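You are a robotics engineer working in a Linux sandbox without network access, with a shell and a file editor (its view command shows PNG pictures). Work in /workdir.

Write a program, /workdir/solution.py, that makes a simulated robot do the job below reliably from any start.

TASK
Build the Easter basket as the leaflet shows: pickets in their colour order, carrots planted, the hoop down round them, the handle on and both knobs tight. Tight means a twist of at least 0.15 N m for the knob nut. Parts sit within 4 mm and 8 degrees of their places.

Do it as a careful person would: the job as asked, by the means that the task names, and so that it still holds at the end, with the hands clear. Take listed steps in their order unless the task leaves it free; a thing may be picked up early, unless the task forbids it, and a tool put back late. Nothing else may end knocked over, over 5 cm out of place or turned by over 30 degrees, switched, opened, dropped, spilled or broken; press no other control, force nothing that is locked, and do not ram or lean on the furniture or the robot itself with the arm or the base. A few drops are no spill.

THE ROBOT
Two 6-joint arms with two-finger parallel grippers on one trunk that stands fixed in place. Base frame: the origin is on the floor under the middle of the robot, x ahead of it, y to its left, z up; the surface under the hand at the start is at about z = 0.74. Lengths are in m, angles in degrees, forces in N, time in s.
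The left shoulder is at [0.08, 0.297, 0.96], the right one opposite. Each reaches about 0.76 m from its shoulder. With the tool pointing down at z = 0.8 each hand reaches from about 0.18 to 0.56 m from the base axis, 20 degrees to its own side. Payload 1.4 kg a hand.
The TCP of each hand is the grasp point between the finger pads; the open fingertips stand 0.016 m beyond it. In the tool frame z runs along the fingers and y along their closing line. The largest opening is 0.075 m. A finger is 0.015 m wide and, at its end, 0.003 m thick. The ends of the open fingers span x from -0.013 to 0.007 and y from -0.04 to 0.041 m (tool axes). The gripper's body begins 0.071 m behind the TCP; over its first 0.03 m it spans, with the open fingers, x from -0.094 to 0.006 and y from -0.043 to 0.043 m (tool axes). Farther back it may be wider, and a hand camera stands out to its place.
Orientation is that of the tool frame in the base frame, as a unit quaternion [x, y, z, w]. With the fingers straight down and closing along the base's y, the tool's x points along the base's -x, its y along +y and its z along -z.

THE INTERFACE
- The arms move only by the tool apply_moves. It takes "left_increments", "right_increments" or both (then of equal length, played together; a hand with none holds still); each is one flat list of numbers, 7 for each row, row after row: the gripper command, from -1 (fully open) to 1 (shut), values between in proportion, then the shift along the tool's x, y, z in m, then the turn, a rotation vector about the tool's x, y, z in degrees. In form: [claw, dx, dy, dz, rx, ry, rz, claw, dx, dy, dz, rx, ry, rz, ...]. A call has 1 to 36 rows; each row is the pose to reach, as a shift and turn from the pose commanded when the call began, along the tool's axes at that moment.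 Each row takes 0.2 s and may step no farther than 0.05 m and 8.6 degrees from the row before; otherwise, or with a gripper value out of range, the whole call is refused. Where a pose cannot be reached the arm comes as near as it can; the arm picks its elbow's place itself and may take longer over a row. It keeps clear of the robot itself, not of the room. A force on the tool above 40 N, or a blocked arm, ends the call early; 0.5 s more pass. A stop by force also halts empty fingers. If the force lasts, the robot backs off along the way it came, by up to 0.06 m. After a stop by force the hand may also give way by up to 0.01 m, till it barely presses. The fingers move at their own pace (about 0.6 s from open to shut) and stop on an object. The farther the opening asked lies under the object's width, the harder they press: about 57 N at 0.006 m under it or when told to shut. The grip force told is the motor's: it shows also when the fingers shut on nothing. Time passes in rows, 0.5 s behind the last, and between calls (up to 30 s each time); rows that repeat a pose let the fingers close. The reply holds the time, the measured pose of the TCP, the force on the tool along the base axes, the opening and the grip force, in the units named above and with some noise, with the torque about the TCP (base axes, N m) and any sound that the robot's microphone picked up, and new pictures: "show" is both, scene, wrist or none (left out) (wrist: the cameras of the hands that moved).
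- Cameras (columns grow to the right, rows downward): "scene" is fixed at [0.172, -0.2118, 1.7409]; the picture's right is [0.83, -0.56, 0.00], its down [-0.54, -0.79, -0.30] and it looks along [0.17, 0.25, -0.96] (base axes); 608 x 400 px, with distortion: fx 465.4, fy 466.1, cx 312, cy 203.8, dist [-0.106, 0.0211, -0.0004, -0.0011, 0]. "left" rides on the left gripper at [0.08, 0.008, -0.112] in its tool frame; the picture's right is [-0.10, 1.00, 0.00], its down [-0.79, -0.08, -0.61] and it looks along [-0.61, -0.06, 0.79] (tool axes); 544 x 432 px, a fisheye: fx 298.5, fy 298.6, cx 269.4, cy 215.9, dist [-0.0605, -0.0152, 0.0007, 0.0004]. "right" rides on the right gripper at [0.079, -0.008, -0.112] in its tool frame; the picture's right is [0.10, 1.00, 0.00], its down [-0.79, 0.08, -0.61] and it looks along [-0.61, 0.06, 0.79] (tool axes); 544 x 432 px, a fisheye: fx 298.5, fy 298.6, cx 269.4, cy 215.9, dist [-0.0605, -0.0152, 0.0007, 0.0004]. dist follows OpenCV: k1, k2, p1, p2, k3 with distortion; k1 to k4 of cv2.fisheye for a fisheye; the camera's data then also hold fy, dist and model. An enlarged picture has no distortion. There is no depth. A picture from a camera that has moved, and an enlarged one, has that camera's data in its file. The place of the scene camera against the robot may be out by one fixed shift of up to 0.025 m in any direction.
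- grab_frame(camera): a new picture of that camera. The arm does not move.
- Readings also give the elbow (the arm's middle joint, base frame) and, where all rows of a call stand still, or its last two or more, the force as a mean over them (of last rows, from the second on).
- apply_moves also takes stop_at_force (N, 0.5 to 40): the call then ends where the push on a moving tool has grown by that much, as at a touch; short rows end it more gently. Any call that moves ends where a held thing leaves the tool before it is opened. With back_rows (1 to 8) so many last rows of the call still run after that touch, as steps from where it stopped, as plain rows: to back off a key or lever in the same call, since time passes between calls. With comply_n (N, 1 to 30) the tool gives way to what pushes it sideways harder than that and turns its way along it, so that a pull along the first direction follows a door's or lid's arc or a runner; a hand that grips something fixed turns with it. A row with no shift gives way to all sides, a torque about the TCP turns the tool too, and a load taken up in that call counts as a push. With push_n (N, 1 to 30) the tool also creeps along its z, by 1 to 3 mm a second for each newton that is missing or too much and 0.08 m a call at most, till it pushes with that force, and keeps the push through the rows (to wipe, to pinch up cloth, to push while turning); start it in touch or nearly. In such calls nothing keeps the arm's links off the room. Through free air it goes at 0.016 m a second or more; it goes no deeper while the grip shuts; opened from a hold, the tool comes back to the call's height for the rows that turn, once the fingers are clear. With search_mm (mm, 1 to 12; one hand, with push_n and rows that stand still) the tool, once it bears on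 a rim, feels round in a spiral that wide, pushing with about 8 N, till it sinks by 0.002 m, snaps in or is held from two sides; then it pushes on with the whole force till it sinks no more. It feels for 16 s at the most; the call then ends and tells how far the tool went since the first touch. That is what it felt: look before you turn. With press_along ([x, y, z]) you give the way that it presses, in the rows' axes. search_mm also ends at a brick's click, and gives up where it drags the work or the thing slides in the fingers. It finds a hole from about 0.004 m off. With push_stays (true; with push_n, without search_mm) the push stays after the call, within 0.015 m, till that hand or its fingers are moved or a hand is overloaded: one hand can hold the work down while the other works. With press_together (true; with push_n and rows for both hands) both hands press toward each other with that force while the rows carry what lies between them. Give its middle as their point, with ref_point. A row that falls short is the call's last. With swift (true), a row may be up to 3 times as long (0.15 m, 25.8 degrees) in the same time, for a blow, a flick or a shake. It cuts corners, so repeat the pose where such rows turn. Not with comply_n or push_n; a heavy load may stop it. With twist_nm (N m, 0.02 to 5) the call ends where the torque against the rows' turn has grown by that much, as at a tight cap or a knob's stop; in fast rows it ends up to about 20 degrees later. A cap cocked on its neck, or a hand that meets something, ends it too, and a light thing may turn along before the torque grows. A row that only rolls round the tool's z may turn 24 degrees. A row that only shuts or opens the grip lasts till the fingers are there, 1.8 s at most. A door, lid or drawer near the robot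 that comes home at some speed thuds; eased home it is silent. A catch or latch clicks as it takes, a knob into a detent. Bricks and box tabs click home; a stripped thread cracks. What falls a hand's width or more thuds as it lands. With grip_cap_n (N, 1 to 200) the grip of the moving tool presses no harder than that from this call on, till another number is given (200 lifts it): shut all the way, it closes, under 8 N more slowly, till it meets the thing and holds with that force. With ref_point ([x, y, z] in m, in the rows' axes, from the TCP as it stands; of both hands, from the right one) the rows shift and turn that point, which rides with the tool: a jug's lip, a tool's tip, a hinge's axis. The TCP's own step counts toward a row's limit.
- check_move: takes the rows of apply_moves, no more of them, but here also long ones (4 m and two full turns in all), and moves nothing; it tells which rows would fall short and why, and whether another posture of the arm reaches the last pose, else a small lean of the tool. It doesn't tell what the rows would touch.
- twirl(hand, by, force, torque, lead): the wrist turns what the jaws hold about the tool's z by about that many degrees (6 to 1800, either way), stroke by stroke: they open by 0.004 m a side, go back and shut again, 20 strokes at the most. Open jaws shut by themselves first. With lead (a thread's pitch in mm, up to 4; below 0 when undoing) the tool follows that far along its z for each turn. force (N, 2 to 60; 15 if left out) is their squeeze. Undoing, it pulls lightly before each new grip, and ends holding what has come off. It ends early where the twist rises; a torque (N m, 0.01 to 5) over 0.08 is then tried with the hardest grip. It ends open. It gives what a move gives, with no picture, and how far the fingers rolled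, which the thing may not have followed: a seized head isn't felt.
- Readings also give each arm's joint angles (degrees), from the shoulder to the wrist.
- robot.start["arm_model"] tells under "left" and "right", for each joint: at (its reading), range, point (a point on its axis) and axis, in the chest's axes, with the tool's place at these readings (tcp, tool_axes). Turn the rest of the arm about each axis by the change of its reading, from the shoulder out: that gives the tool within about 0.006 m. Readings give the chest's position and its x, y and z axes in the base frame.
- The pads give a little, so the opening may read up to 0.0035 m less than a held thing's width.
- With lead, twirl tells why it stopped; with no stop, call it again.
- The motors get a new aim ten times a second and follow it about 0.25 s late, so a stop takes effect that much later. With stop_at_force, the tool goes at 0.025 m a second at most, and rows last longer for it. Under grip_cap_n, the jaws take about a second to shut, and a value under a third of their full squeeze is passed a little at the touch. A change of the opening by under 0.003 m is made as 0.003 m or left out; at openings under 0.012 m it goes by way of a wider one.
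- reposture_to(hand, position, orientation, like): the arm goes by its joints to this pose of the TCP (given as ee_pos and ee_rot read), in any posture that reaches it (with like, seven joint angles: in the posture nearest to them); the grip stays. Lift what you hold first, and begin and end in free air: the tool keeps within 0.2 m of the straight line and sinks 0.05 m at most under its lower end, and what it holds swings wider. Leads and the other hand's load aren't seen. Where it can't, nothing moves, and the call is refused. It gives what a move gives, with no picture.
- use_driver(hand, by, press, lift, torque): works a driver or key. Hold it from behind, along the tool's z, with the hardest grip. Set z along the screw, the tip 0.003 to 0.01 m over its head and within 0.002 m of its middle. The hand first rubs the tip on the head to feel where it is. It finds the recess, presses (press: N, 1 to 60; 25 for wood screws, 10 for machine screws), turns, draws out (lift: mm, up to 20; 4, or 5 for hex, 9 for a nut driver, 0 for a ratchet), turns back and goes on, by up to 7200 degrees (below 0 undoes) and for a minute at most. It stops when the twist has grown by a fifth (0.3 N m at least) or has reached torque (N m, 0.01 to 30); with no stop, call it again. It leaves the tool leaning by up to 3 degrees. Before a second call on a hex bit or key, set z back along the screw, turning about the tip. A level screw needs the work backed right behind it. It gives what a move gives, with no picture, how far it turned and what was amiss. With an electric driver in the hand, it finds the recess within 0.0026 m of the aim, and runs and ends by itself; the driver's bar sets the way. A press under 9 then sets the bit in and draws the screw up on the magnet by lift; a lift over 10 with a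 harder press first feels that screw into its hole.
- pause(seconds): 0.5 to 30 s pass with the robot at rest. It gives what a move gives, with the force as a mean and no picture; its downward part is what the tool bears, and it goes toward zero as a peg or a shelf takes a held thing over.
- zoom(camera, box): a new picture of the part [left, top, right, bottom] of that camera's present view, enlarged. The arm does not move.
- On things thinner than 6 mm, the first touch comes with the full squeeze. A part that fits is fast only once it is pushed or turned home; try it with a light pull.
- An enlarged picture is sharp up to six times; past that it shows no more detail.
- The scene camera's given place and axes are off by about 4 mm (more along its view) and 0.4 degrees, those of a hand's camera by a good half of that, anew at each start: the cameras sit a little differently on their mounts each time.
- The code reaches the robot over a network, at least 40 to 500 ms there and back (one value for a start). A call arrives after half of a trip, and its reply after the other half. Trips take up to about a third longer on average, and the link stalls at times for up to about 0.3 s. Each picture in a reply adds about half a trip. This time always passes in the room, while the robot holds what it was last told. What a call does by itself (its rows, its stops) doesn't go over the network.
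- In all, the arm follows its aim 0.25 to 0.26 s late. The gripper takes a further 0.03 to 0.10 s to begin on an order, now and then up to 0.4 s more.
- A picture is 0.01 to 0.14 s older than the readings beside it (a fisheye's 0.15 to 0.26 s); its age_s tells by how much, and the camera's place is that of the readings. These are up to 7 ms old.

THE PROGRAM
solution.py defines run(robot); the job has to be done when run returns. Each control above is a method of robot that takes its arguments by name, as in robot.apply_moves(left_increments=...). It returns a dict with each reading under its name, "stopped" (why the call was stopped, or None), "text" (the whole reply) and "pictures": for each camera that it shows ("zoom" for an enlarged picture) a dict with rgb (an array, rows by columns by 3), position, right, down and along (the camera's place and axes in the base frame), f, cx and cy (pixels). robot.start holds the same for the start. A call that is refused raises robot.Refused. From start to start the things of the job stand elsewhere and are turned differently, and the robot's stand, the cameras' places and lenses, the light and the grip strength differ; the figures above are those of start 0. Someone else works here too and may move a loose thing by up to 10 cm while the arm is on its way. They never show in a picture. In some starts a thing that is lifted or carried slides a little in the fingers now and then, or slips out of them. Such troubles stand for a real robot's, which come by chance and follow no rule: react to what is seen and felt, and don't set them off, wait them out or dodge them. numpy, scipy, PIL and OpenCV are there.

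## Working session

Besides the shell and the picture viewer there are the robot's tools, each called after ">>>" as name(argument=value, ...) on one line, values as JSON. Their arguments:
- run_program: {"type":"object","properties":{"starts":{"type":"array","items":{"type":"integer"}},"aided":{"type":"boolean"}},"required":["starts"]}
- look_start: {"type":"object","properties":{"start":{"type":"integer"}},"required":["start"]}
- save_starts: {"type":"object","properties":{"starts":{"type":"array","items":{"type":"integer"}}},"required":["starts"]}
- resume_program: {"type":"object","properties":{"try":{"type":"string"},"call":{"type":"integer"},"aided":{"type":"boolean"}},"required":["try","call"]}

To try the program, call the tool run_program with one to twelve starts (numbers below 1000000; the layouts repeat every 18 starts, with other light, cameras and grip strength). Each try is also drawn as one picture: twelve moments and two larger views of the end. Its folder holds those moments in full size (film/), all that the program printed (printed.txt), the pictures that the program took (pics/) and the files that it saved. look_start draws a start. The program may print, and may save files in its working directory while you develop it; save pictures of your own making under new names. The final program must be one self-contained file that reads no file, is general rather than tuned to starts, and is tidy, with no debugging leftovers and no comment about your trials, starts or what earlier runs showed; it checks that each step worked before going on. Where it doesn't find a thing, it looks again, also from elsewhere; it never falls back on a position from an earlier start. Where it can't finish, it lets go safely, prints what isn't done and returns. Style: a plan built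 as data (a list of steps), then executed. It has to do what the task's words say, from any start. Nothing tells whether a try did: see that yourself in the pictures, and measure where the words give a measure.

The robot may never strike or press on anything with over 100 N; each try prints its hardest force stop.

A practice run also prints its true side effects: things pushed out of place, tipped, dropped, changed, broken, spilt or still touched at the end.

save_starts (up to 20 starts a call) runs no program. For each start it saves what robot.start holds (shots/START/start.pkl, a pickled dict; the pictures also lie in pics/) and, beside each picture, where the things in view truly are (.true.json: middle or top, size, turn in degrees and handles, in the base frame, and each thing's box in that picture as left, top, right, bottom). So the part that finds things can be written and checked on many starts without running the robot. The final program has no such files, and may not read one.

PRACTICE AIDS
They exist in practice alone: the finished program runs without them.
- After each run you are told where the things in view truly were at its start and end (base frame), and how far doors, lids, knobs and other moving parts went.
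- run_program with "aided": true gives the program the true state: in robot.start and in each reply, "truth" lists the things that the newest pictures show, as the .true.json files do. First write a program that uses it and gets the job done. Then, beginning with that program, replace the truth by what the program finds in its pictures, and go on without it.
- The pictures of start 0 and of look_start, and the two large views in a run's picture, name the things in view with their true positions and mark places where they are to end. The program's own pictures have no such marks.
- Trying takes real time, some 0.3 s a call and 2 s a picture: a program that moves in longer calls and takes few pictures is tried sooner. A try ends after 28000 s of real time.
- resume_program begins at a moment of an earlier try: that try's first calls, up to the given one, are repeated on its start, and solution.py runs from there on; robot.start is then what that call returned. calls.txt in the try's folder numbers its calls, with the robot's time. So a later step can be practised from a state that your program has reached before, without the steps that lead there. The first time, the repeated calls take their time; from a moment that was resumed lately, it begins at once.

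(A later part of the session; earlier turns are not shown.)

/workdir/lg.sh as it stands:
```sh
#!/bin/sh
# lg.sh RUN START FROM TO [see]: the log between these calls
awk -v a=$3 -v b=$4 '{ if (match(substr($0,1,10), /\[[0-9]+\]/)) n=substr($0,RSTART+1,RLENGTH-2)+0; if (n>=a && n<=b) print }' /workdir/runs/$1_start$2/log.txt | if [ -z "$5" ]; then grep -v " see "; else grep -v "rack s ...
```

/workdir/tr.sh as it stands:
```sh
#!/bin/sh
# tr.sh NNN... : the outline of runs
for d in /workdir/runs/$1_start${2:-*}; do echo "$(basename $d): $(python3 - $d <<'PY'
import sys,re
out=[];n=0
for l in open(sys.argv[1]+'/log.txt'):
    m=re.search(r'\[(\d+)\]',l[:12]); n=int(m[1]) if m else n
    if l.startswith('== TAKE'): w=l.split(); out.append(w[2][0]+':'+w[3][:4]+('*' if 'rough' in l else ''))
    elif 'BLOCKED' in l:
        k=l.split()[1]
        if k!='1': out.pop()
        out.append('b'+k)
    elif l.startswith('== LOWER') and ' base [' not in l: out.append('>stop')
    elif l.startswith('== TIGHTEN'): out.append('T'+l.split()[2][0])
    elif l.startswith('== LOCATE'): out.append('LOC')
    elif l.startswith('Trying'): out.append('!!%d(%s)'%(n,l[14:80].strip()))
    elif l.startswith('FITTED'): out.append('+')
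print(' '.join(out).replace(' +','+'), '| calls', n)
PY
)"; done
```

```bash
cd /workdir; cat src/h_plan.py src/f_hand.py
```

```text
# ---------------------------------------------------------------- choosing hands, grasps and stops on the way

Miss = collections.namedtuple("Miss", "x y height lean turn")


class Seat:
    """A pose in a host (None: the room) to which a thing is lowered.

    `levels` are the heights above it (mm) at which the thing passes an edge, `release` the one at which it is let go,
    `marks` the points of the thing that must meet their holes or posts, `watched` whether the other hand looks on,
    and `spin` the degrees by which the thing is then turned clockwise.
    """

    def __init__(self, host, at, levels=(), release=0.0, marks=((0, 0, 0),), watched=False, spin=0, kind=None):
        self.host, self.at, self.levels, self.release = host, at, levels, release
        self.marks, self.watched, self.spin, self.kind = np.array(marks, float), watched, spin, kind
        self.hover = max(levels, default=0) + 16

    def pose(self):
        return self.host.pose() @ self.at if self.host else self.at

    def miss(self, thing):
        """How far the thing is off, in mm and degrees."""
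        off = inverse(self.pose()) @ thing.pose()
        turned = wrapped(yaw_of(off), 360 / len(thing.kind.variants)) * (not thing.kind.round)
        return Miss(*off[:3, 3] / MM, lean_of(off), turned)

    def has(self, thing):
        miss = self.miss(thing)
        return thing.seat is self and np.linalg.norm(miss[:3]) < 3.5 and np.hypot(miss.lean, miss.turn) < 7.5

    def next_aim(self, blocked):
        """The offset (x, y, turn) at which the thing will likeliest go in, given those at which it did not."""
        def near(a, b):
            d = (a[:, None] - b)[..., None]
            x, y, _ = self.marks.T * DEG
            return np.hypot(d[..., 0, :] - d[..., 2, :] * y, d[..., 1, :] + d[..., 2, :] * x).max(-1) < 0.6

        if not blocked:
            return np.zeros(3)
        offsets = np.random.default_rng(0).normal(size=(900, 3)) * (1, 1, 0.4 * (len(self.marks) > 1))
        offsets *= 0.6 + 0.04 * len(blocked)
        return offsets[np.argmax(near(offsets, offsets) @ 0.25 ** near(offsets, np.array(blocked)).sum(1))]


HAND_CORNERS = np.array([(x, y * s, z, 1000) for s in (-1, 1) for x, y, z in (
    (6, 16, 16), (-3, 16, 16), (-21, 18, -4), (-96, 43, -47), (6, 43, -60), (104, 24, -114), (-82, 27, -205))]).T * MM


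def reach_costs(hand, seats, grasps, variants, margin=2.5):
    """How ill each grasp suits the arm at each seat, in each of the thing's equal turns; infinite if not at all."""
    poses = np.array([at_mm(z=seat.release) @ seat.pose() for seat in seats])
    tools = poses[:, None, None] @ (variants @ np.array([g.at for g in grasps])[:, None])
    above = np.array([at_mm(z=seat.hover - seat.release) for seat in seats])[:, None, None] @ tools
    behind = tools @ np.array([at_mm(z=-g.approach) for g in grasps])[:, None]
    slack = np.min([hand.slack(t) for t in (tools, above, behind)], 0)
    cost = np.array([g.cost for g in grasps])[:, None] + (2.5, 6) @ np.exp(-np.maximum(slack, 0)[..., None, :] / ((6,), (2.5,)))
    cost = np.where((slack > margin) & ((tools[..., 2, :] @ HAND_CORNERS).min(-1) > TABLE - 0.5 * MM), cost, np.inf)
    for k, seat in enumerate(seats):
        if seat.spin:
            cost[k] = np.max([np.roll(cost[k], n, -1) for n in range(seat.spin * len(variants) // 360 + 1)], 0)
    return cost


def narrowness(room_of, cloud, place, seat, grasp, variant):
    """How ill the nearness of the cloud suits a hand that comes to a thing at a place, turns it there and goes."""
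    tool = place @ variant @ grasp.at
    room = room_of(open_hand(round(grasp.width)), tool, cloud, 10 * MM, floor=-1)
    for near in (tool, tool @ at_mm(z=-grasp.approach / 2), tool @ at_mm(z=-grasp.approach),
                 *(at_mm(z=h) @ tool for h in np.arange(seat.hover - seat.release, 0, -20)),
                 *(place @ about("z", -a) @ variant @ grasp.at for a in range(seat.spin, 0, -15))):
        room = min(room, room_of(open_hand(round(grasp.open)), near, cloud, 10 * MM, floor=-1))
        if room < 1.5 * MM:
            return np.inf
    return 5 * (1 - room / (10 * MM)) ** 2


def crowding(cell, hand, thing, seat, grasp, variant, cloud):
    """How ill a grasp suits the surroundings of a seat: how near it comes to them, and how much they hide."""
    place = at_mm(z=seat.release) @ seat.pose()
    riders = [carry(place @ inverse(thing.pose()) @ t.pose(), t.shape.skin) for t in cell.riders(thing)]
    cost = narrowness(hand.room, np.vstack([cloud, *riders]), place, seat, grasp, variant)
    if cost == np.inf:
        return cost
    camera = at_mm(z=8) @ place @ variant @ grasp.at @ cell.mounts[hand.name]
    screens = [screen for screen in cell.screens(camera, thing) if not screen[2]]
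    outline = Outline(cell.lenses[hand.name], thing.shape, inverse(camera) @ at_mm(z=8) @ place, screens, 1)
    return cost + 6 * max(0.85 - outline.count / max(outline.whole, 1), 0)


@functools.lru_cache(maxsize=None)
def open_hand(opening):
    return Body([(hand_shape(opening), np.eye(4))])


def plan_moves(cell, thing, goal, stops):
    """The cheapest way to get a thing to its goal: its cost, and (seat, hand, grasp, variant) for each take and put."""
    hands, grasps = list(cell.hands.values()), list(thing.kind.grasps)
    variants = thing.kind.variants[:1 if cell.riders(thing) else None]
    seats = [Seat(None, thing.pose(), [thing.depth()]), goal, *stops]
    costs = np.stack([reach_costs(hand, seats, grasps, variants) for hand in hands], 1)
    if thing.parent in hands:
        grasps.append(copy.copy(thing.parent.grasp))
        grasps[-1].at, grasps[-1].cost = inverse(thing.at), 0.0
        held = [reach_costs(hand, seats, grasps[-1:], variants, 0 if hand is thing.parent else np.inf) for hand in hands]
        costs = np.concatenate([costs, np.stack(held, 1)], 2)
        costs[0] = np.inf
        costs[0, hands.index(thing.parent), -1, 0] = 0
        costs[1, :, -1] += 5 * thing.parent.failures
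    costs[1] += np.array([3.0 * g.rough for g in grasps])[:, None]
    costs[2:] += np.array([2.0 * bool(seat.kind) for seat in stops]).reshape(-1, 1, 1, 1)
    checked, cloud = costs == 0, cell.scenery(thing)
    for distrust in np.linspace(0.2, 20, 2500):
        hoped = costs + distrust * ~checked
        best = hoped.min(-1).reshape(len(seats), -1)
        to_go = np.where(np.arange(len(seats)) == 1, 0, np.inf)
        for _ in range(4):
            holding = (best + to_go[:, None]).min(0)
            to_go[2:] = (best[2:] + holding).min(1) + 7
        total, here, moves = (best[0] + holding).min(), 0, []
        if not np.isfinite(total):
            break
        while here != 1 and len(moves) < 10:
            way = (best[here] + holding).argmin()
            there = (best[:, way] + to_go).argmin()
            moves += [(s, *divmod(way, len(grasps))) for s in (here, there)]
            here = there
        moves = [(*move, hoped[move].argmin()) for move in moves]
        if all(checked[move] for move in moves):
            return total, [(seats[s], hands[h], grasps[g], variants[v]) for s, h, g, v in moves]
        for s, h, g, v in {move for move in moves if not checked[move]}:
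            costs[s, h, g, v] += crowding(cell, hands[h], thing, seats[s], grasps[g], variants[v], cloud)
            checked[s, h, g, v] = True
    return np.inf, []


def plan_strokes(cell, nut, goal):
    """The best way to screw a nut down: the hand, the grasp, the variant to begin in, and the degrees of a stroke."""
    hands, grasps, variants, best = list(cell.hands.values()), nut.kind.grasps, nut.kind.variants, (np.inf, None)
    cloud = cell.scenery(nut)
    for spin in (165, 135, 105, 75, 45):
        seat = Seat(goal.host, goal.at, spin=spin)
        costs = np.array([reach_costs(hand, [seat], grasps, variants)[0] for hand in hands]) + 700 / spin
        for h, g, v in zip(*np.unravel_index(np.argsort(costs, None)[:80], costs.shape)):
            if costs[h, g, v] < best[0]:
                cost = costs[h, g, v] + crowding(cell, hands[h], nut, seat, grasps[g], variants[v], cloud)
                best = min(best, (cost, (hands[h], grasps[g], variants[v], spin)), key=lambda option: option[0])
    if best[1] is None:
        raise Trouble("no way to turn the knob nut")
    return best[1]


def table_room(cell, without=(), taken=()):
    """For each cell of AREA, how far it is from the things, from outlines that are taken, and from unknown table."""
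    def filled(points):
        image = np.zeros(AREA.shape[:2], np.uint8)
        return cv2.fillConvexPoly(image, cv2.convexHull(np.stack(cell_of(points)[::-1], -1).astype(np.int32)), 1)

    free = cv2.dilate(filled(cell.ground), np.ones((9, 9), np.uint8))
    standing = [t for t in cell.things if t.found and t.kind.paint not in ("trunk", "leaflet") and t.parent is None]
    for points in [t.corners() for t in standing if t not in without] + list(taken):
        free[filled(points) > 0] = 0
    return cv2.distanceTransform(free, cv2.DIST_L2, 5) * GRID


def resting_places(room, kind, rest, stride, turns):
    """Poses all over the table in which a thing could rest, and the room that each leaves round it."""
    footprint = np.unique(np.rint(carry(rest, kind.shape.skin)[:, :2] / (2 * GRID)), axis=0) * 2 * GRID
    spots = AREA[::stride, ::stride][room[::stride, ::stride] > 0]
    poses = [lying(x, y, yaw) @ rest for yaw in turns for x, y in spots]
    left = [room[cell_of(spots[:, None] + footprint @ about("z", yaw)[:2, :2].T)].min(1) for yaw in turns]
    return np.array(poses), np.concatenate(left)


# ---------------------------------------------------------------- moving

class Trouble(Exception):
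    """A step did not go as meant; it may be tried again."""


class Stopped(Trouble):
    """The robot ended a move early."""


def told_pose(reply, hand):
    return pose(Rotation.from_quat(reply[hand + "_ee_rot"]).as_matrix(), reply[hand + "_ee_pos"])


class Hand(Arm):
    """An arm with its gripper, led so that the friction of its joints is made up for."""

    FRICTION = np.array([0.25, 0.33, 0.48, 0.55, 0.49, 0.39])
    FRICTION_PER_LOAD = np.array([0, 0.06, 0, 0, 0, 0])
    STIFFNESS = np.array([80, 80, 80, 10, 10, 10]) * DEG

    def __init__(self, cell, name, reply):
        super().__init__(cell.belief, name, joints_for(name, told_pose(reply, name)))
        self.cell, self.aim, self.opening = cell, told_pose(reply, name), 75.0
        self.lead = np.array([-self.FRICTION, self.FRICTION]) + (0, -0.05, -0.15, 0, 0, 0)
        self.side = 1 if name == "left" else -1
        self.grasp, self.failures = None, 0
        self.read(reply)

    def read(self, reply):
        self.moved_to(joints_for(self.name, told_pose(reply, self.name)))
        self.width, self.squeeze = reply[self.name + "_width"] / MM, reply[self.name + "_grip_force"]
        self.force, self.moment = np.array(reply[self.name + "_force"]), np.array(reply[self.name + "_moment"])

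    def held(self):
        return next((t for t in self.cell.things if t.parent is self), None)

    def holds(self, grasp):
        return grasp.holding[0] < self.width < grasp.holding[1] and self.squeeze > 4

    def body(self, opening=None):
        parts = [(hand_shape(round(self.width if opening is None else opening)), np.eye(4))]
        return Body(parts + [(t.shape, inverse(self.pose()) @ t.pose()) for t in self.cell.riders(self)])

    def skin(self):
        """Points on the hand and round the forearm."""
        elbow, wrist = (frame[:3, 3] for frame in links(self.name, self.q)[2:4])
        forearm = np.linspace(elbow, wrist, 8)[:, None] + block((-1, 1), (-1, 1), (-1, 1)) * 25 * MM
        return np.vstack([carry(self.pose(), hand_shape(round(self.width)).skin), *forearm])

    def slack(self, tools):
        """Degrees left to the nearest joint limit at these true poses."""
        offset, footing = self.error.reshape(-1, 6)[[0, 4]] * self.spread[[0, 4]]
        return slack_of(joints_for(self.name, shift(*-footing[:3]) @ tools) - offset)

    def room(self, body, tool, cloud, enough=30 * MM, floor=TABLE):
        """How far the hand at that pose, and the end of its forearm, stay from the cloud and the table."""
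        frames = links(self.name, joints_for(self.name, tool))
        forearm = np.linspace(frames[3][:3, 3], frames[2][:3, 3], 6)[:3]
        near = cloud[cloud[:, 2] > forearm[:, 2].min() - 40 * MM - enough]
        apart = np.linalg.norm(near[:, None] - forearm, axis=-1).min(initial=1.0)
        return min(body.clearance(tool, cloud, enough, floor), apart - 40 * MM)

    def burden(self):
        """Where in tool axes the weight of what is held acts, and that weight."""
        solids = [(solid.weight, carry(inverse(self.pose()) @ t.pose(), solid.middle))
                  for t in self.cell.riders(self) for solid in t.shape.solids]
        total = sum(weight for weight, _ in solids)
        return sum((weight / total * at for weight, at in solids), np.zeros(3)), total

    def aims(self, path, press):
        """The commands that bring the joints through these readings, and the way each joint goes last."""
        self.load = middle, weight = self.burden()
        rest, way, aims = self.q.copy(), np.zeros(6), []
        for q, down in zip(path, np.broadcast_to(press, len(path))):
            moves = abs(q - rest) > 0.025
            way, rest = np.where(moves, np.sign(q - rest), way), np.where(moves, q, rest)
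            load = np.r_[0, 0, weight - down, np.cross(tool_at(self.name, q)[:3, :3] @ middle, (0, 0, weight))]
            strain = levers(self.name, q) @ load / self.STIFFNESS
            friction = (self.lead[1] - self.lead[0]) / 2 + self.FRICTION_PER_LOAD * abs(self.weight_on_joints(q))
            aims.append(tool_at(self.name, rest + strain + self.lead.mean(0) + way * friction))
        return aims, way

    def send(self, aims, opening=None, **options):
        """Command these poses, one row each."""
        todo, self.opening = list(aims), self.opening if opening is None else opening
        longest = np.array([0.048, 8.3 * DEG]) * (3 if options.get("swift") else 1)
        while todo:
            rows, last = [], np.zeros(6)
            while todo and len(rows) < 36 * 7 and np.linalg.norm(last[3:]) < 179 * DEG - longest[1]:
                step = gap(self.aim, todo[0])
                size = max(*np.linalg.norm((step - last).reshape(2, 3), axis=1) / longest, 1)
                last = last + (step - last) / size
                todo = todo if size > 1 else todo[1:]
                rows += [1 - self.opening / 37.5, *last[:3], *last[3:] / DEG]
            reply = self.cell.call("apply_moves", **{self.name + "_increments": [float(v) for v in rows]}, **options)
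            self.aim = nudged(self.aim, last)
            behind = np.linalg.norm(gap(self.aim, tool_at(self.name, self.q)).reshape(2, 3), axis=1)
            if reply["stopped"] or "short" in reply["text"] or (behind > (70 * MM, 15 * DEG)).any():
                self.aim = tool_at(self.name, self.q)
                if "commanded pose is now" not in reply["text"]:
                    self.begin_anew()
                raise Stopped(f"the {self.name} arm stopped: {reply['stopped'] or 'it fell short'}")

    def begin_anew(self):
        """Make the present pose the commanded one."""
        turned = Rotation.from_matrix(self.aim[:3, :3]).as_quat()
        self.cell.call("reposture_to", hand=self.name, position=self.aim[:3, 3].tolist(), orientation=turned.tolist())

    def follow(self, path, opening=None, free=False, press=0.0, **options):
        """Go through these joint readings, pressing down with a force; in free air, learn from what is missing at the end."""
        if slack_of(np.array(path)).min() < min(-2, slack_of(self.q) - 0.5):
            raise Trouble("out of reach")
        (aims, way), moved = self.aims(path, press), abs(path[-1] - self.q) > 0.5
        self.send(aims, opening, **options)
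        if abs(path[-1] - self.q).max() > 8:
            self.ease()
            raise Stopped(f"the {self.name} arm is held back")
        if free:
            self.lead += np.clip(path[-1] - self.q, -0.4, 0.4) * moved * np.where([way < 0, way > 0], 0.3, 0.1)

    def line(self, target, stride):
        """Joint readings along a straight line to a true pose, that far apart."""
        start = self.pose()
        step = gap(start, target)
        n = int(max(np.linalg.norm(step[:3]), np.linalg.norm(step[3:]) * 0.15) / stride) + 1
        play = np.clip(self.play + (self.reading_for(target, self.play) - self.q) / 0.15, -1, 1)
        return [self.reading_for(blend(start, target, k / n), play) for k in range(1, n + 1)]

    def sweep(self, tools, **options):
        """Go through these true poses, one to a row."""
        path, play = [self.q], self.play
        for tool in tools:
            play = np.clip(play + (self.reading_for(tool, play) - path[-1]) / 0.15, -1, 1)
            path.append(self.reading_for(tool, play))
        self.follow(path[1:], **options)

    def glide(self, target, stride=6 * MM, free=False, **options):
        self.follow(self.line(target, stride), free=free, **options)

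    def grip(self, opening, **options):
        self.send([self.aim], opening, **options)

    def ease(self):
        """Stop pressing on whatever is touched."""
        self.follow([self.q])

    def raised(self, tool, height):
        """That much higher, with the fingers swung outward or inward as far as the reach asks."""
        out = unit((tool[:3, 3] - SHOULDER_AT[self.name]) * (1, 1, 0))
        tools = np.array([pose(turn(np.cross(out, (0, 0, a * DEG))) @ tool[:3, :3], tool[:3, 3] + (0, 0, height))
                          for a in sorted(range(-30, 70, 2), key=abs)])
        slack = self.slack(tools)
        return tools[np.argmax(slack >= min(3, slack.max()))]

    def detours(self, target):
        """Lists of poses by which the hand might get to the target, the plainest first."""
        start, rng = self.pose(), np.random.default_rng(0)
        ends = sorted((start[2, 3], target[2, 3]))
        yield [target]
        for top in (ends[0] + 0.03, ends[0] + 0.06, *(ends[1] + np.array([0.02, 0.04, 0.07, 0.1, 0.13, 0.16, 0.2]))):
            up, down = ([self.raised(end, h) for h in np.linspace(0, top - end[2, 3], int((top - end[2, 3]) / 0.03) + 2)[1:]]
                        if top > end[2, 3] else [] for end in (start, target))
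            yield up + down[::-1] + [target]
        for _ in range(150):
            up, down = ([self.raised(shift(*aside * part) @ end, rise * part) for part in (0.3, 1)]
                        for end, aside, rise in zip((start, target), rng.normal(size=(2, 2)) * 0.04, rng.uniform(0.03, 0.2, 2)))
            yield up + down[::-1] + [target]

    def route(self, target, opening=None):
        """Joint readings, one to a row, of a way to the target that keeps clear of everything."""
        body, cloud = self.body(max(self.width, opening or 0)), self.cell.cloud(self)
        ends = [(end[:3, 3], self.room(body, end, cloud)) for end in (self.pose(), target)]
        swing = max(0.12, np.linalg.norm(body.corners[body.corners[:, 2] > -0.05], axis=1).max())

        def rows(widening, vias):
            path, here = [], self.q
            for via in vias:
                there, part = self.reading_for(via), 0.0
                if slack_of(there) < -1.5:
                    return None
                sweep = np.linalg.norm(gap(tool_at(self.name, here), tool_at(self.name, there)).reshape(2, 3), axis=1) @ (1, swing)
                while part < 1:
                    tool = self.truly(here + (there - here) * part, self.play)
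                    room = self.room(body, tool, cloud, 50 * MM)
                    if room < min(14 * MM, *(min(0.7 * c, c) - MM + widening * np.linalg.norm(tool[:3, 3] - p) for p, c in ends)):
                        return None
                    part = min(1, part + min(max(0.8 * room, 6 * MM) / (sweep + 1e-6), 7 / (abs(there - here).max() + 1e-6)))
                    path.append(here + (there - here) * part)
                here = there
            return path

        ways = (rows(widening, vias) for widening in (0.15, 0.07, 0.02) for vias in self.detours(target))
        path = next(filter(None, ways), None)
        if path is None:
            raise Trouble("no free way")
        return path

    def travel(self, target, opening=None):
        path = self.route(target, opening)
        self.follow(path + path[-1:], opening, free=True)

    def park(self):
        rest = shift(0.25, 0.45 * self.side, 1.0) @ grasp_frame(30 * self.side)
        if np.linalg.norm(gap(self.pose(), rest)[:3]) > 0.05:
            self.travel(rest)
```

```bash
cd /workdir; cat src/b_parts.py src/e_belief.py
```

```text
# ---------------------------------------------------------------- the kit (mm)

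PLATE, HOLE_DEPTH = 18.0, 12.0
POST_X, SHOULDER, POST_TOP, STUD_TOP = 78.0, 64.0, 135.0, 152.0
ROW_Y, SLOT_X, HOLE_X = 43.0, (-46.5, -15.5, 15.5, 46.5), (-40.0, 0.0, 40.0)
PICKET_LENGTH, HANDLE_FOOT, PITCH = 91.0, 8.0, 1.0
COLOURS = ("pink", "yellow", "blue", "lilac")
DOWN = pose(np.diag([-1.0, 1.0, -1.0]))


def at_mm(x=0.0, y=0.0, z=0.0):
    return shift(x * MM, y * MM, z * MM)


RACK_SLOTS = [at_mm(x, y, 6) @ about("z", 90) for x in (-66, -22, 22, 66) for y in (-26, 26)]
RACK_HOLES = [at_mm(x, 0, 6) for x in (-56, 0, 56)]


def base_shape():
    plate = Solid("wood", block((-92, 92), (-54, 54), (0, PLATE)))
    solids = [plate]
    for x in (-POST_X, POST_X):
        solids += [Solid("wood", lathe(((8.5, PLATE), (8.5, SHOULDER)), x)),
                   Solid("wood", lathe(((5.15, SHOULDER), (5.15, POST_TOP - 0.4)), x)),
                   Solid("brass", lathe(((2.9, POST_TOP), (2.9, STUD_TOP - 1.5), (1.8, STUD_TOP)), x))]
    holes = [(plate, rectangle(x, y, PLATE, 25.8, 5.7)) for x in SLOT_X for y in (-ROW_Y, ROW_Y)]
    return Shape(solids, holes + [(plate, ring(6, PLATE, x, n=16)) for x in HOLE_X])


def picket_shape(colour):
    outline = ((-12.5, 0), (12.5, 0), (12.5, 77.3), (0, PICKET_LENGTH), (-12.5, 77.3))
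    return Shape([Solid(colour, extruded(outline, -2.5, 2.5))], spacing=1.5 * MM, glossy=True)


def hoop_shape():
    ends = [Solid("white", block((s * 64.2, s * 92), (-47, 47), (0, 14))) for s in (-1, 1)]
    rails = [Solid("white", block((-92, 92), (s * 47, s * 51.5), (0, 14))) for s in (-1, 1)]
    return Shape(ends + rails, [(end, ring(5.9, 14, s * POST_X)) for end, s in zip(ends, (-1, 1))])


def handle_shape():
    ends = [Solid("white", block((s * 64, s * 92), (-9, 9), (0, HANDLE_FOOT))) for s in (-1, 1)]
    xs = np.linspace(-64, 64, 17)
    zs = 26 * np.cos(xs / 64 * np.pi / 2) ** 2
    arch = [Solid("white", extruded(((a, c), (b, d), (a, c + HANDLE_FOOT), (b, d + HANDLE_FOOT)), -9, 9))
            for a, b, c, d in zip(xs, xs[1:], zs, zs[1:])]
    return Shape(ends + arch, [(end, ring(3.65, HANDLE_FOOT, s * POST_X)) for end, s in zip(ends, (-1, 1))])


def nut_shape():
    profile = ((9.3, 0), (13.5, 4.6), (13.5, 15.7), (9.75, 21), (4, 23))
    return Shape([Solid("green", lathe(profile, n=32))], spacing=1.5 * MM)


@functools.lru_cache(maxsize=None)
def carrot_shape(opening=None):
    """The felt carrot; fingers at that opening (mm) flatten it along its y."""
    flat = (1, np.clip((opening + 1.7) / 24, 0.4, 1) if opening else 1, 1)
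    root = Solid("carrot", lathe(((4.85, 12), (7.35, 26), (9.2, 38), (11.5, 63), (11.5, 74.3), (8.6, 80.5))) * flat)
    peg = Solid("carrot", lathe(((4.85, 0), (4.85, 12))) * flat)
    leaves = Solid("green", lathe(((4.2, 80.5), (10.5, 95), (10.5, 103)), n=10) * flat)
    shape = Shape([root, peg, leaves], [(root, ring(4.7, 80.5) * flat)], spacing=2 * MM, give=(0.7 if opening else 0.25) * MM)
    shape.exposed &= shape.paint == "carrot"
    return shape


def rack_shape(length, width):
    return Shape([Solid("rack", block((-length / 2, length / 2), (-width / 2, width / 2), (0, 18.7)))])


def trunk_shape():
    """What the hands must keep out of near the robot itself, in the base frame."""
    shoulders = [lathe(((70, 885), (70, 1070)), 60, y, n=12) for y in (-300, 300)]
    solids = [block((100, 178), (-500, 500), (835, 885)), lathe(((60, 885), (60, 1200)), n=8), *shoulders]
    return Shape([Solid("trunk", corners) for corners in solids], spacing=1.0, grain=14 * MM)


def backdrop_shape():
    """The room that the leaning leaflet may take up behind the kit."""
    return Shape([Solid("leaflet", extruded(((0, 0), (150, 260), (152, 259), (2, 0)), -450, 450))], spacing=1.0, grain=14 * MM)


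@functools.lru_cache(maxsize=None)
def hand_shape(opening):
    """The fingers at an opening in mm, the gripper's body, the wrist and the camera, in tool axes."""
    knee, waist, root = ((-21, -4, 0, 5), (6, -10.5, 0, 7.5)), (-48, -28, 2.7, 14), (-48, -60, 4, 24)
    pieces = (((-3, 16, 0, 2.8), (6, 16, 0, 2.8), *knee),
              (*knee, waist, root, (6, -50, 3, 24), (6, -60, 4, 24)),
              (waist, root, (-72, -42, 3, 20), (-96, -47, 4, 24), (-96, -60, 4, 24)))
    corners = [np.array([(x, side * (opening / 2 + y), z) for x, z, *ys in piece for y in ys])
               for side in (-1, 1) for piece in pieces]
    wide = max(opening / 2 + 24, 37)
    corners += [block((-96, 6), (-wide, wide), (-71, -60)), block((-94, 6), (-43, 43), (-101, -71)),
                lathe(((38, -205), (38, -101)), -44, n=8), block((-10, 70), (-12, 12), (-140, -112)),
                block((68, 104), (-24, 24), (-140, -114))]
    shape = Shape([Solid("finger", c) for c in corners], spacing=2.5 * MM, grain=9 * MM)
    shape.exposed &= (shape.point[:, 2] > -36 * MM) & (shape.point[:, 0] > -45 * MM)
    return shape


def grasp_frame(yaw=0.0, tilt=0.0, roll=0.0):
    """Fingers down, the camera looking toward `yaw`, the tips then swung forward by `tilt` and aside by `roll`."""
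    return about("z", yaw) @ about("y", -tilt) @ about("x", roll) @ DOWN


class Grasp:
    """A way to hold a thing: the fingertips reach `past` mm beyond `point`, where it is `width` mm thick."""

    def __init__(self, point, frame, past, width, cost=0.0, squash=0.0, spare=14.0, rough=False):
        self.at = at_mm(*point) @ frame @ at_mm(z=past - 16)
        self.width, self.cost, self.rough = width - squash, cost, rough
        self.open, self.shut, self.approach = width + spare, self.width - 3 if squash else 0, 35.0
        self.holding = self.width - 3.5, width + 3 + 4 * rough


class Kind:
    """A sort of thing: its shape, the turns that leave it the same, how it comes to lie and how it is held."""

    def __init__(self, name, shape, turns, rests=(), grasps=()):
        self.name, self.shape, self.grasps = name, shape, list(grasps)
        self.paint = shape.solids[0].paint
        self.variants = np.array([about("z", a) for a in np.arange(turns) * 360 / turns])
        self.round = turns > 2
        self.rests = [self.grounded(rest) for rest in (np.eye(4), *rests)]
        for grasp in self.grasps:
            x, y, z = carry(inverse(grasp.at), shape.skin).T / MM
            grasp.approach = max(grasp.approach, 30 - z[(abs(x + 3) < 12) & (abs(y) < 20)].min())

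    def grounded(self, rest):
        """Turned like that, with its middle over the origin and its lowest point at height 0."""
        x, y, _ = carry(rest, self.shape.middle)
        return shift(-x, -y, -carry(rest, self.shape.corners)[:, 2].min()) @ rest


def kinds():
    tilts = range(0, 50, 5)
    by_faces = [Grasp((0, 0, 77), grasp_frame(0, t), 10, 5, abs(t - 8) / 25) for t in range(-15, 50, 5)]
    by_edges = [Grasp((0, 0, 60), grasp_frame(90, t), 8, 25, abs(t - 10) / 30, rough=True) for t in tilts]
    by_edges += [Grasp((0, 0, 60), grasp_frame(90, t), past, 25, 2, rough=True) for t, past in ((-90, 1.5), (-55, -2), (-45, -3.5), (65, 0.5), (90, 1.5))]
    made = [Kind(colour + " picket", picket_shape(colour), 2, [about("x", 90)], by_faces + by_edges) for colour in COLOURS]
    made += [
        Kind("carrot", carrot_shape(), 24, [about("x", 83)],
             [Grasp((0, 0, 68), grasp_frame(0, t), 6, 22.5, abs(t - 10) / 40, squash=9, spare=9.5) for t in range(-50, 75, 10)]),
        Kind("hoop", hoop_shape(), 2, [],
             [Grasp((0, 49.25, 7), grasp_frame(yaw, t), 4 - t / 12, 4.5, t / 20) for yaw in (0, 180) for t in tilts]),
        Kind("handle", handle_shape(), 2, [about("x", 90), about("x", 180) @ about("y", 21)],
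             [Grasp((0, 0, 30), grasp_frame(0, t, roll), 8, 18, t / 20 + abs(roll) / 8, rough=roll != 0)
              for t in tilts for roll in (0, -10, 10, -20, 20, -30, 30)]),
        Kind("knob nut", nut_shape(), 24, [about("x", 90), about("x", 180)],
             [Grasp((0, 0, 10), grasp_frame(0, t), 6.5 - t / 15, 27, abs(t - 5) / 20) for t in range(-45, 60, 5)]),
        Kind("base", base_shape(), 2, [],
             [Grasp((x, 0, 118), grasp_frame(yaw, t), 10, 10.4, t / 30)
              for x in (-POST_X, POST_X) for yaw in range(0, 360, 15) for t in range(0, 60, 10)]),
        Kind("picket rack", rack_shape(170, 100), 2),
        Kind("carrot rack", rack_shape(160, 48), 2),
        Kind("trunk", trunk_shape(), 1),
        Kind("backdrop", backdrop_shape(), 1)]
    return {kind.name: kind for kind in made}


# ---------------------------------------------------------------- what is believed

def doubt(millimetres, degrees):
    """The covariance of a nudge, from its spreads along and about the three axes."""
    return np.diag(np.r_[np.broadcast_to(millimetres, 3) * MM, np.broadcast_to(degrees, 3) * DEG] ** 2)


def seen_from(a):
    """Turns a nudge of a frame into the nudge of the frame that rides on it at a."""
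    back, (x, y, z) = a[:3, :3].T, a[:3, 3]
    return np.block([[back, back @ np.array([[0, z, -y], [-z, 0, x], [y, -x, 0]])], [np.zeros((3, 3)), back]])


def doubt_at(a, millimetres, degrees):
    """The same doubt of a frame, for the frame that rides on it at a."""
    return seen_from(a) @ doubt(millimetres, degrees) @ seen_from(a).T


class Belief:
    """One Kalman filter over the errors of the arms, the cameras and all things."""

    def __init__(self):
        self.cover, self.members = np.zeros((0, 0)), []

    def enrol(self, member, cover):
        start = len(self.cover)
        self.cover = block_diag(self.cover, cover)
        self.members.append(member)
        return slice(start, len(self.cover))

    def relation(self, a, b):
        """The pose of b in a (None: the room), and how it hangs on the errors."""
        if a is None:
            return b.pose(), b.slope()
        place = inverse(a.pose()) @ b.pose()
        return place, b.slope() - seen_from(place) @ a.slope()

    def expect(self, a, b):
        place, slope = self.relation(a, b)
        return place, slope @ self.cover @ slope.T

    def learn(self, a, b, place, information, pull=np.zeros(6)):
        """Take in that b is at `place` in a."""
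        total = np.zeros(len(self.cover))
        for _ in range(3):
            now, slope = self.relation(a, b)
            shared = self.cover @ slope.T
            gain = shared @ np.linalg.inv(information @ slope @ shared + np.eye(6))
            step = gain @ (information @ (gap(now, place) + slope @ total) + pull) - total
            total += step
            for member in self.members:
                member.correct(step[member.block])
        self.cover = self.cover - gain @ information @ shared.T
        self.cover = (self.cover + self.cover.T) / 2


class Node:
    """A frame that is believed to be at `at` in its parent."""

    def __init__(self, belief, at, cover, parent=None):
        self.belief, self.at, self.parent = belief, at, parent
        self.block = belief.enrol(self, cover)

    def pose(self):
        return self.parent.pose() @ self.at if self.parent else self.at

    def slope(self):
        slope = seen_from(self.at) @ self.parent.slope() if self.parent else np.zeros((6, len(self.belief.cover)))
        slope[:, self.block] += np.eye(6)
        return slope

    def correct(self, step):
        self.at = nudged(self.at, step)

    def loosen(self, cover):
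        self.belief.cover[self.block, self.block] += cover

    def put(self, parent, at, cover):
        self.parent, self.at = parent, at
        self.belief.cover[self.block] = self.belief.cover[:, self.block] = 0
        self.loosen(cover)

    def pass_to(self, parent):
        """Ride on another parent from now on, without moving."""
        at, slope = self.belief.relation(parent, self)
        change = np.eye(len(self.belief.cover))
        change[self.block] = slope
        self.belief.cover = change @ self.belief.cover @ change.T
        self.parent, self.at = parent, at

    def rides_on(self, other):
        return self.parent is not None and (self.parent is other or self.parent.rides_on(other))


class Thing(Node):
    def __init__(self, belief, kind):
        super().__init__(belief, np.eye(4), np.zeros((6, 6)))
        self.kind, self.name = kind, kind.name
        self.found, self.seat = False, None

    @property
    def shape(self):
        pinched = self.name == "carrot" and isinstance(self.parent, Arm)
        return carrot_shape(round(self.parent.width * 2) / 2) if pinched else self.kind.shape

    def put(self, parent, at, cover):
        super().put(parent, at, cover)
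        self.seat = None

    def loosen(self, cover):
        free = np.r_[np.ones(5), not self.kind.round]
        super().loosen(cover * free * free[:, None])

    def turn_round(self):
        """Swap the names of its two equal ends."""
        signs = np.array([-1, -1, 1, -1, -1, 1])
        self.belief.cover[self.block] *= signs[:, None]
        self.belief.cover[:, self.block] *= signs
        self.at = self.at @ about("z", 180)

    def middle(self):
        return carry(self.pose(), self.shape.middle)

    def corners(self):
        return carry(self.pose(), self.shape.corners)

    def depth(self):
        """How far (mm) it must be lifted to be out of its seat."""
        return max(self.seat.levels, default=0) - self.seat.miss(self).height if self.seat else 0.0

    def unrest(self):
        """How it may have moved unnoticed: in the fingers, in its seat, or on the table."""
        if isinstance(self.parent, Arm):
            return doubt_at(self.at, (4, 0.5, 4), (1.5, 7, 1.5))
        if self.parent:
            return doubt((0.3, 0.3, 0.5), (3, 3, 1))
        return doubt_at(pose(self.at[:3, :3]), (6, 6, 0), (0, 0, 5))


class Arm:
    """Where the tool truly is, given the motors' readings: a model whose errors the pictures teach."""

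    SPREADS = {"offset": np.array([1.5, 1.2, 1.5, 2.5, 2.5, 1.5]), "scale": np.full(6, 0.012),
               "sag": np.array([0, 0.1, 0.3, 0.5, 0.2, 0]), "backlash": np.full(6, 0.04),
               "footing": np.r_[np.array([6, 4, 3]) * MM, np.array([0.35, 0.35, 0]) * DEG],
               "lean": np.array([0.5, 1.2, 0.3, 0.4, 1.0, 0.2]) * DEG,
               "hand": np.r_[np.full(3, 0.5 * MM), np.array([0.2, 0.2, 0.8]) * DEG],
               "slack": np.r_[np.full(3, 0.45 * MM), np.full(3, 0.13 * DEG)]}
    BACKLASH = np.array([0.16, 0.08, 0.04, 0.03, 0.07, 0.04])
    MIDDLE = np.array([0, 30, 75, 60, 0, 0])
    WEIGHTS = ((1, (0, 0, 0.13), 14), (2, (0.12, 0, 0.05), 10), (3, (0, 0, -0.05), 4.5), (4, (0, 0, 0), 4), (5, (0, 0, -0.07), 7))

    def __init__(self, belief, name, q):
        self.belief, self.name, self.parent = belief, name, None
        self.q, self.play, self.load = q, np.zeros(6), (np.zeros(3), 0.0)
        self.spread = np.array(list(self.SPREADS.values()))
        self.error = np.zeros(self.spread.size)
        self.block = belief.enrol(self, np.eye(self.spread.size))
        self._pose = self._slope = None

    def weight_on_joints(self, q):
        frames, torque = links(self.name, q), np.zeros(6)
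        for link, point, weight in (*self.WEIGHTS, (6, *self.load)):
            place = carry(frames[link], point)
            for j in range(1, min(link, 4) + 1):
                lever, axis = place - frames[j][:3, 3], frames[j][:3, 0 if j == 4 else 1]
                torque[j] += weight * (lever[0] * axis[1] - lever[1] * axis[0])
        return torque

    def truly(self, q, play, error=None, load=None):
        error = self.error if error is None else error
        load = self.weight_on_joints(q) if load is None else load
        offset, scale, sag, backlash, footing, lean, hand, slack = error.reshape(-1, 6) * self.spread
        frames = links(self.name, q + offset + scale * (q - self.MIDDLE) + sag * load - (self.BACKLASH + backlash) * play)
        tool = frames[-1]
        tool[:3, :3] = turn(frames[0][:3, :3] @ lean[:3] + lean[3:]) @ tool[:3, :3]
        foot = shift(*SHOULDER_AT[self.name])
        return nudged(nudged(foot, footing) @ inverse(foot) @ tool, hand + slack)

    def reading_for(self, target, play=np.zeros(6)):
        """The joint readings at which the tool is truly at the target."""
        told = target
        for _ in range(4):
            q = joints_for(self.name, told)
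            told = tool_at(self.name, q) @ inverse(self.truly(q, play)) @ target
        return joints_for(self.name, told)

    def pose(self):
        if self._pose is None:
            self._pose = self.truly(self.q, self.play)
        return self._pose

    def slope(self):
        if self._slope is None:
            load = self.weight_on_joints(self.q)
            self._slope = np.array([gap(self.pose(), self.truly(self.q, self.play, self.error + step, load)) / 1e-3
                                    for step in np.eye(len(self.error)) * 1e-3]).T
        slope = np.zeros((6, len(self.belief.cover)))
        slope[:, self.block] = self._slope
        return slope

    def correct(self, step):
        self.error, self._pose = self.error + step, None

    def rides_on(self, other):
        return False

    def moved_to(self, q):
        change = q - self.q
        kept = np.exp(-np.linalg.norm(change) / 12 - min(np.linalg.norm(change), 0.5) / 10)
        slack = slice(self.block.stop - 6, self.block.stop)
        self.belief.cover[slack] *= kept
        self.belief.cover[:, slack] *= kept
        self.belief.cover[slack, slack] += np.eye(6) * (1 - kept ** 2)
        self.error[-6:] *= kept
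        self.q, self.play = q, np.clip(self.play + change / 0.15, -1, 1)
        self._pose = self._slope = None
```

```bash
cd /workdir; ./tr.sh 041; ./lg.sh 041 57 352 360 see; echo; ./lg.sh 041 57 420 426 see
```

```text
041_start54: l:base >stop l:lila+ l:blue+ l:yell+ l:pink+ l:carr+ l:carr+ l:carr+ l:pink b1+ l:yell+ l:blue+ l:lila+ r:hoop !!314(the hoop is not where it was.) LOC !!321(no way to bring the hoop.) | calls 321
041_start57: l:lila b1+ l:blue b1+ l:yell+ l:pink+ r:carr+ l:carr+ r:carr+ r:base >stop l:lila+ l:blue+ l:yell+ l:pink+ r:hoop+ r:base >stop l:hand* !!355(the base is not where it was.) LOC r:hand+ r:knob !!424(the base is not where it was.) LOC Tr+ r:knob Tr+ | calls 757
041_start63: l:base >stop l:lila*+ l:blue+ l:yell b2+ l:pink* >stop l:pink* r:pink !!158(the fingers missed the pink picket.) r:pink !!168(the right arm stopped: stopped in row 2 (right hand): the force on) | calls 170
041_start67: l:base >stop l:pink+ l:yell+ l:blue b1+ l:lila b1+ l:carr+ l:carr+ r:carr b3+ l:lila+ l:blue+ l:yell+ l:pink+ l:hoop !!323(the hoop is not where it was.) LOC !!330(no way to bring the hoop.) | calls 330
[353] t689 l grip 32 F [-1.8 2.3 -0.3] w 31.8 0.1
[354] t691 l glide z205.2 err [1.2 0.7 -1.6 -0.1 -0.1 -0.3] F [0.2 -1.7 -0.7] w 31.8 0.1
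 [355] see l base share 0.63/0.63 n 137 moved [-0.2 -0.1 -0.1 -0.1 -0.1 0.1]
 [355] see l base share 0.63/0.63 n 137 moved [-0.1 -0.1 -0.1 -0.1 -0.1 0.1]
 [355] see l handle share 0.74/0.99 n 210 moved [-0.7 0.3 0.2 -0. -0.1 -0.]
 [355] see l handle share 0.75/0.99 n 215 moved [-0.3 0.2 0.3 0. 0.1 0.]
 [355] see l knob nut share 1.00/1.00 n 53 moved [-0.5 -1.3 0.9 -0. -0. -0.1]
Trying again: the base is not where it was.
== LOCATE base [0.36 -0.123 0.816]
[356] t693 l glide z212.7 err [0.4 -0.3 -2.2 0. -0. -0.1] F [-1.5 1.3 -2.3] w 31.8 0.0
[357] t694 l glide z219.2 err [0.3 -0.4 -0.3 0.3 -0.1 0.1] F [-0.1 -1.3 0.7] w 31.8 0.1
 [358] see l knob nut share 1.00/1.00 n 64 moved [-0.6 0.1 -0.5 0. 0. -0.]
 [359] see r knob nut share 1.00/1.00 n 58 moved [-0. 0.5 0.2 -0. 0. -0.]
 [359] see r knob nut share 1.00/1.00 n 22 moved [-0.8 0.9 0.5 -0.1 -0.1 0.]
[360] t700 l travel [0.25 0.45 1.] err [0. 0.9 -1. -0. -0.1 -0.2] F [2.6 0.9 1.8] w 31.8 0.0

[420] t859 r grip 0 F [0.2 -0.1 0.8] w 25.6 54.2
[421] t861 r glide z32.2 err [-0. 0. -0.3 -0.1 0. 0.1] F [0.2 -0.1 -1.] w 25.6 53.9
 [422] see r knob nut share 0.99/0.99 n 45 moved [-0.1 0.4 0.7 0.1 0.1 0.]
== LOWER right knob nut base [0.427 -0.083 0.883]
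[423] t868 r travel [0.427 -0.084 0.927] err [0.2 -3. -0.2 0. 0.3 0.3] F [7.4 4.3 1.9] w 25.6 54.2
 [424] see r base share 0.54/0.54 n 48 moved [-0.7 0.4 -0.1 0. 0.1 -0.1]
 [424] see r base share 0.52/0.52 n 47 moved [-1. 0.3 -0.1 0.1 0.1 -0.1]
 [424] see r knob nut share 1.00/1.00 n 46 moved [0.3 -0.2 -0.7 0. -0.7 0.]
Trying again: the base is not where it was.
== LOCATE base [0.359 -0.122 0.816]
[425] t869 r glide z202.6 err [-0.5 -0.1 -2.2 0. 0.1 0.] F [-7.1 -4.1 -2.8] w 25.6 54.1
[426] t870 r glide z216.5 err [-0.2 -0.5 -1. 0.1 -0.2 0.] F [-4.8 -2.6 -2.8] w 25.6 54.7
```

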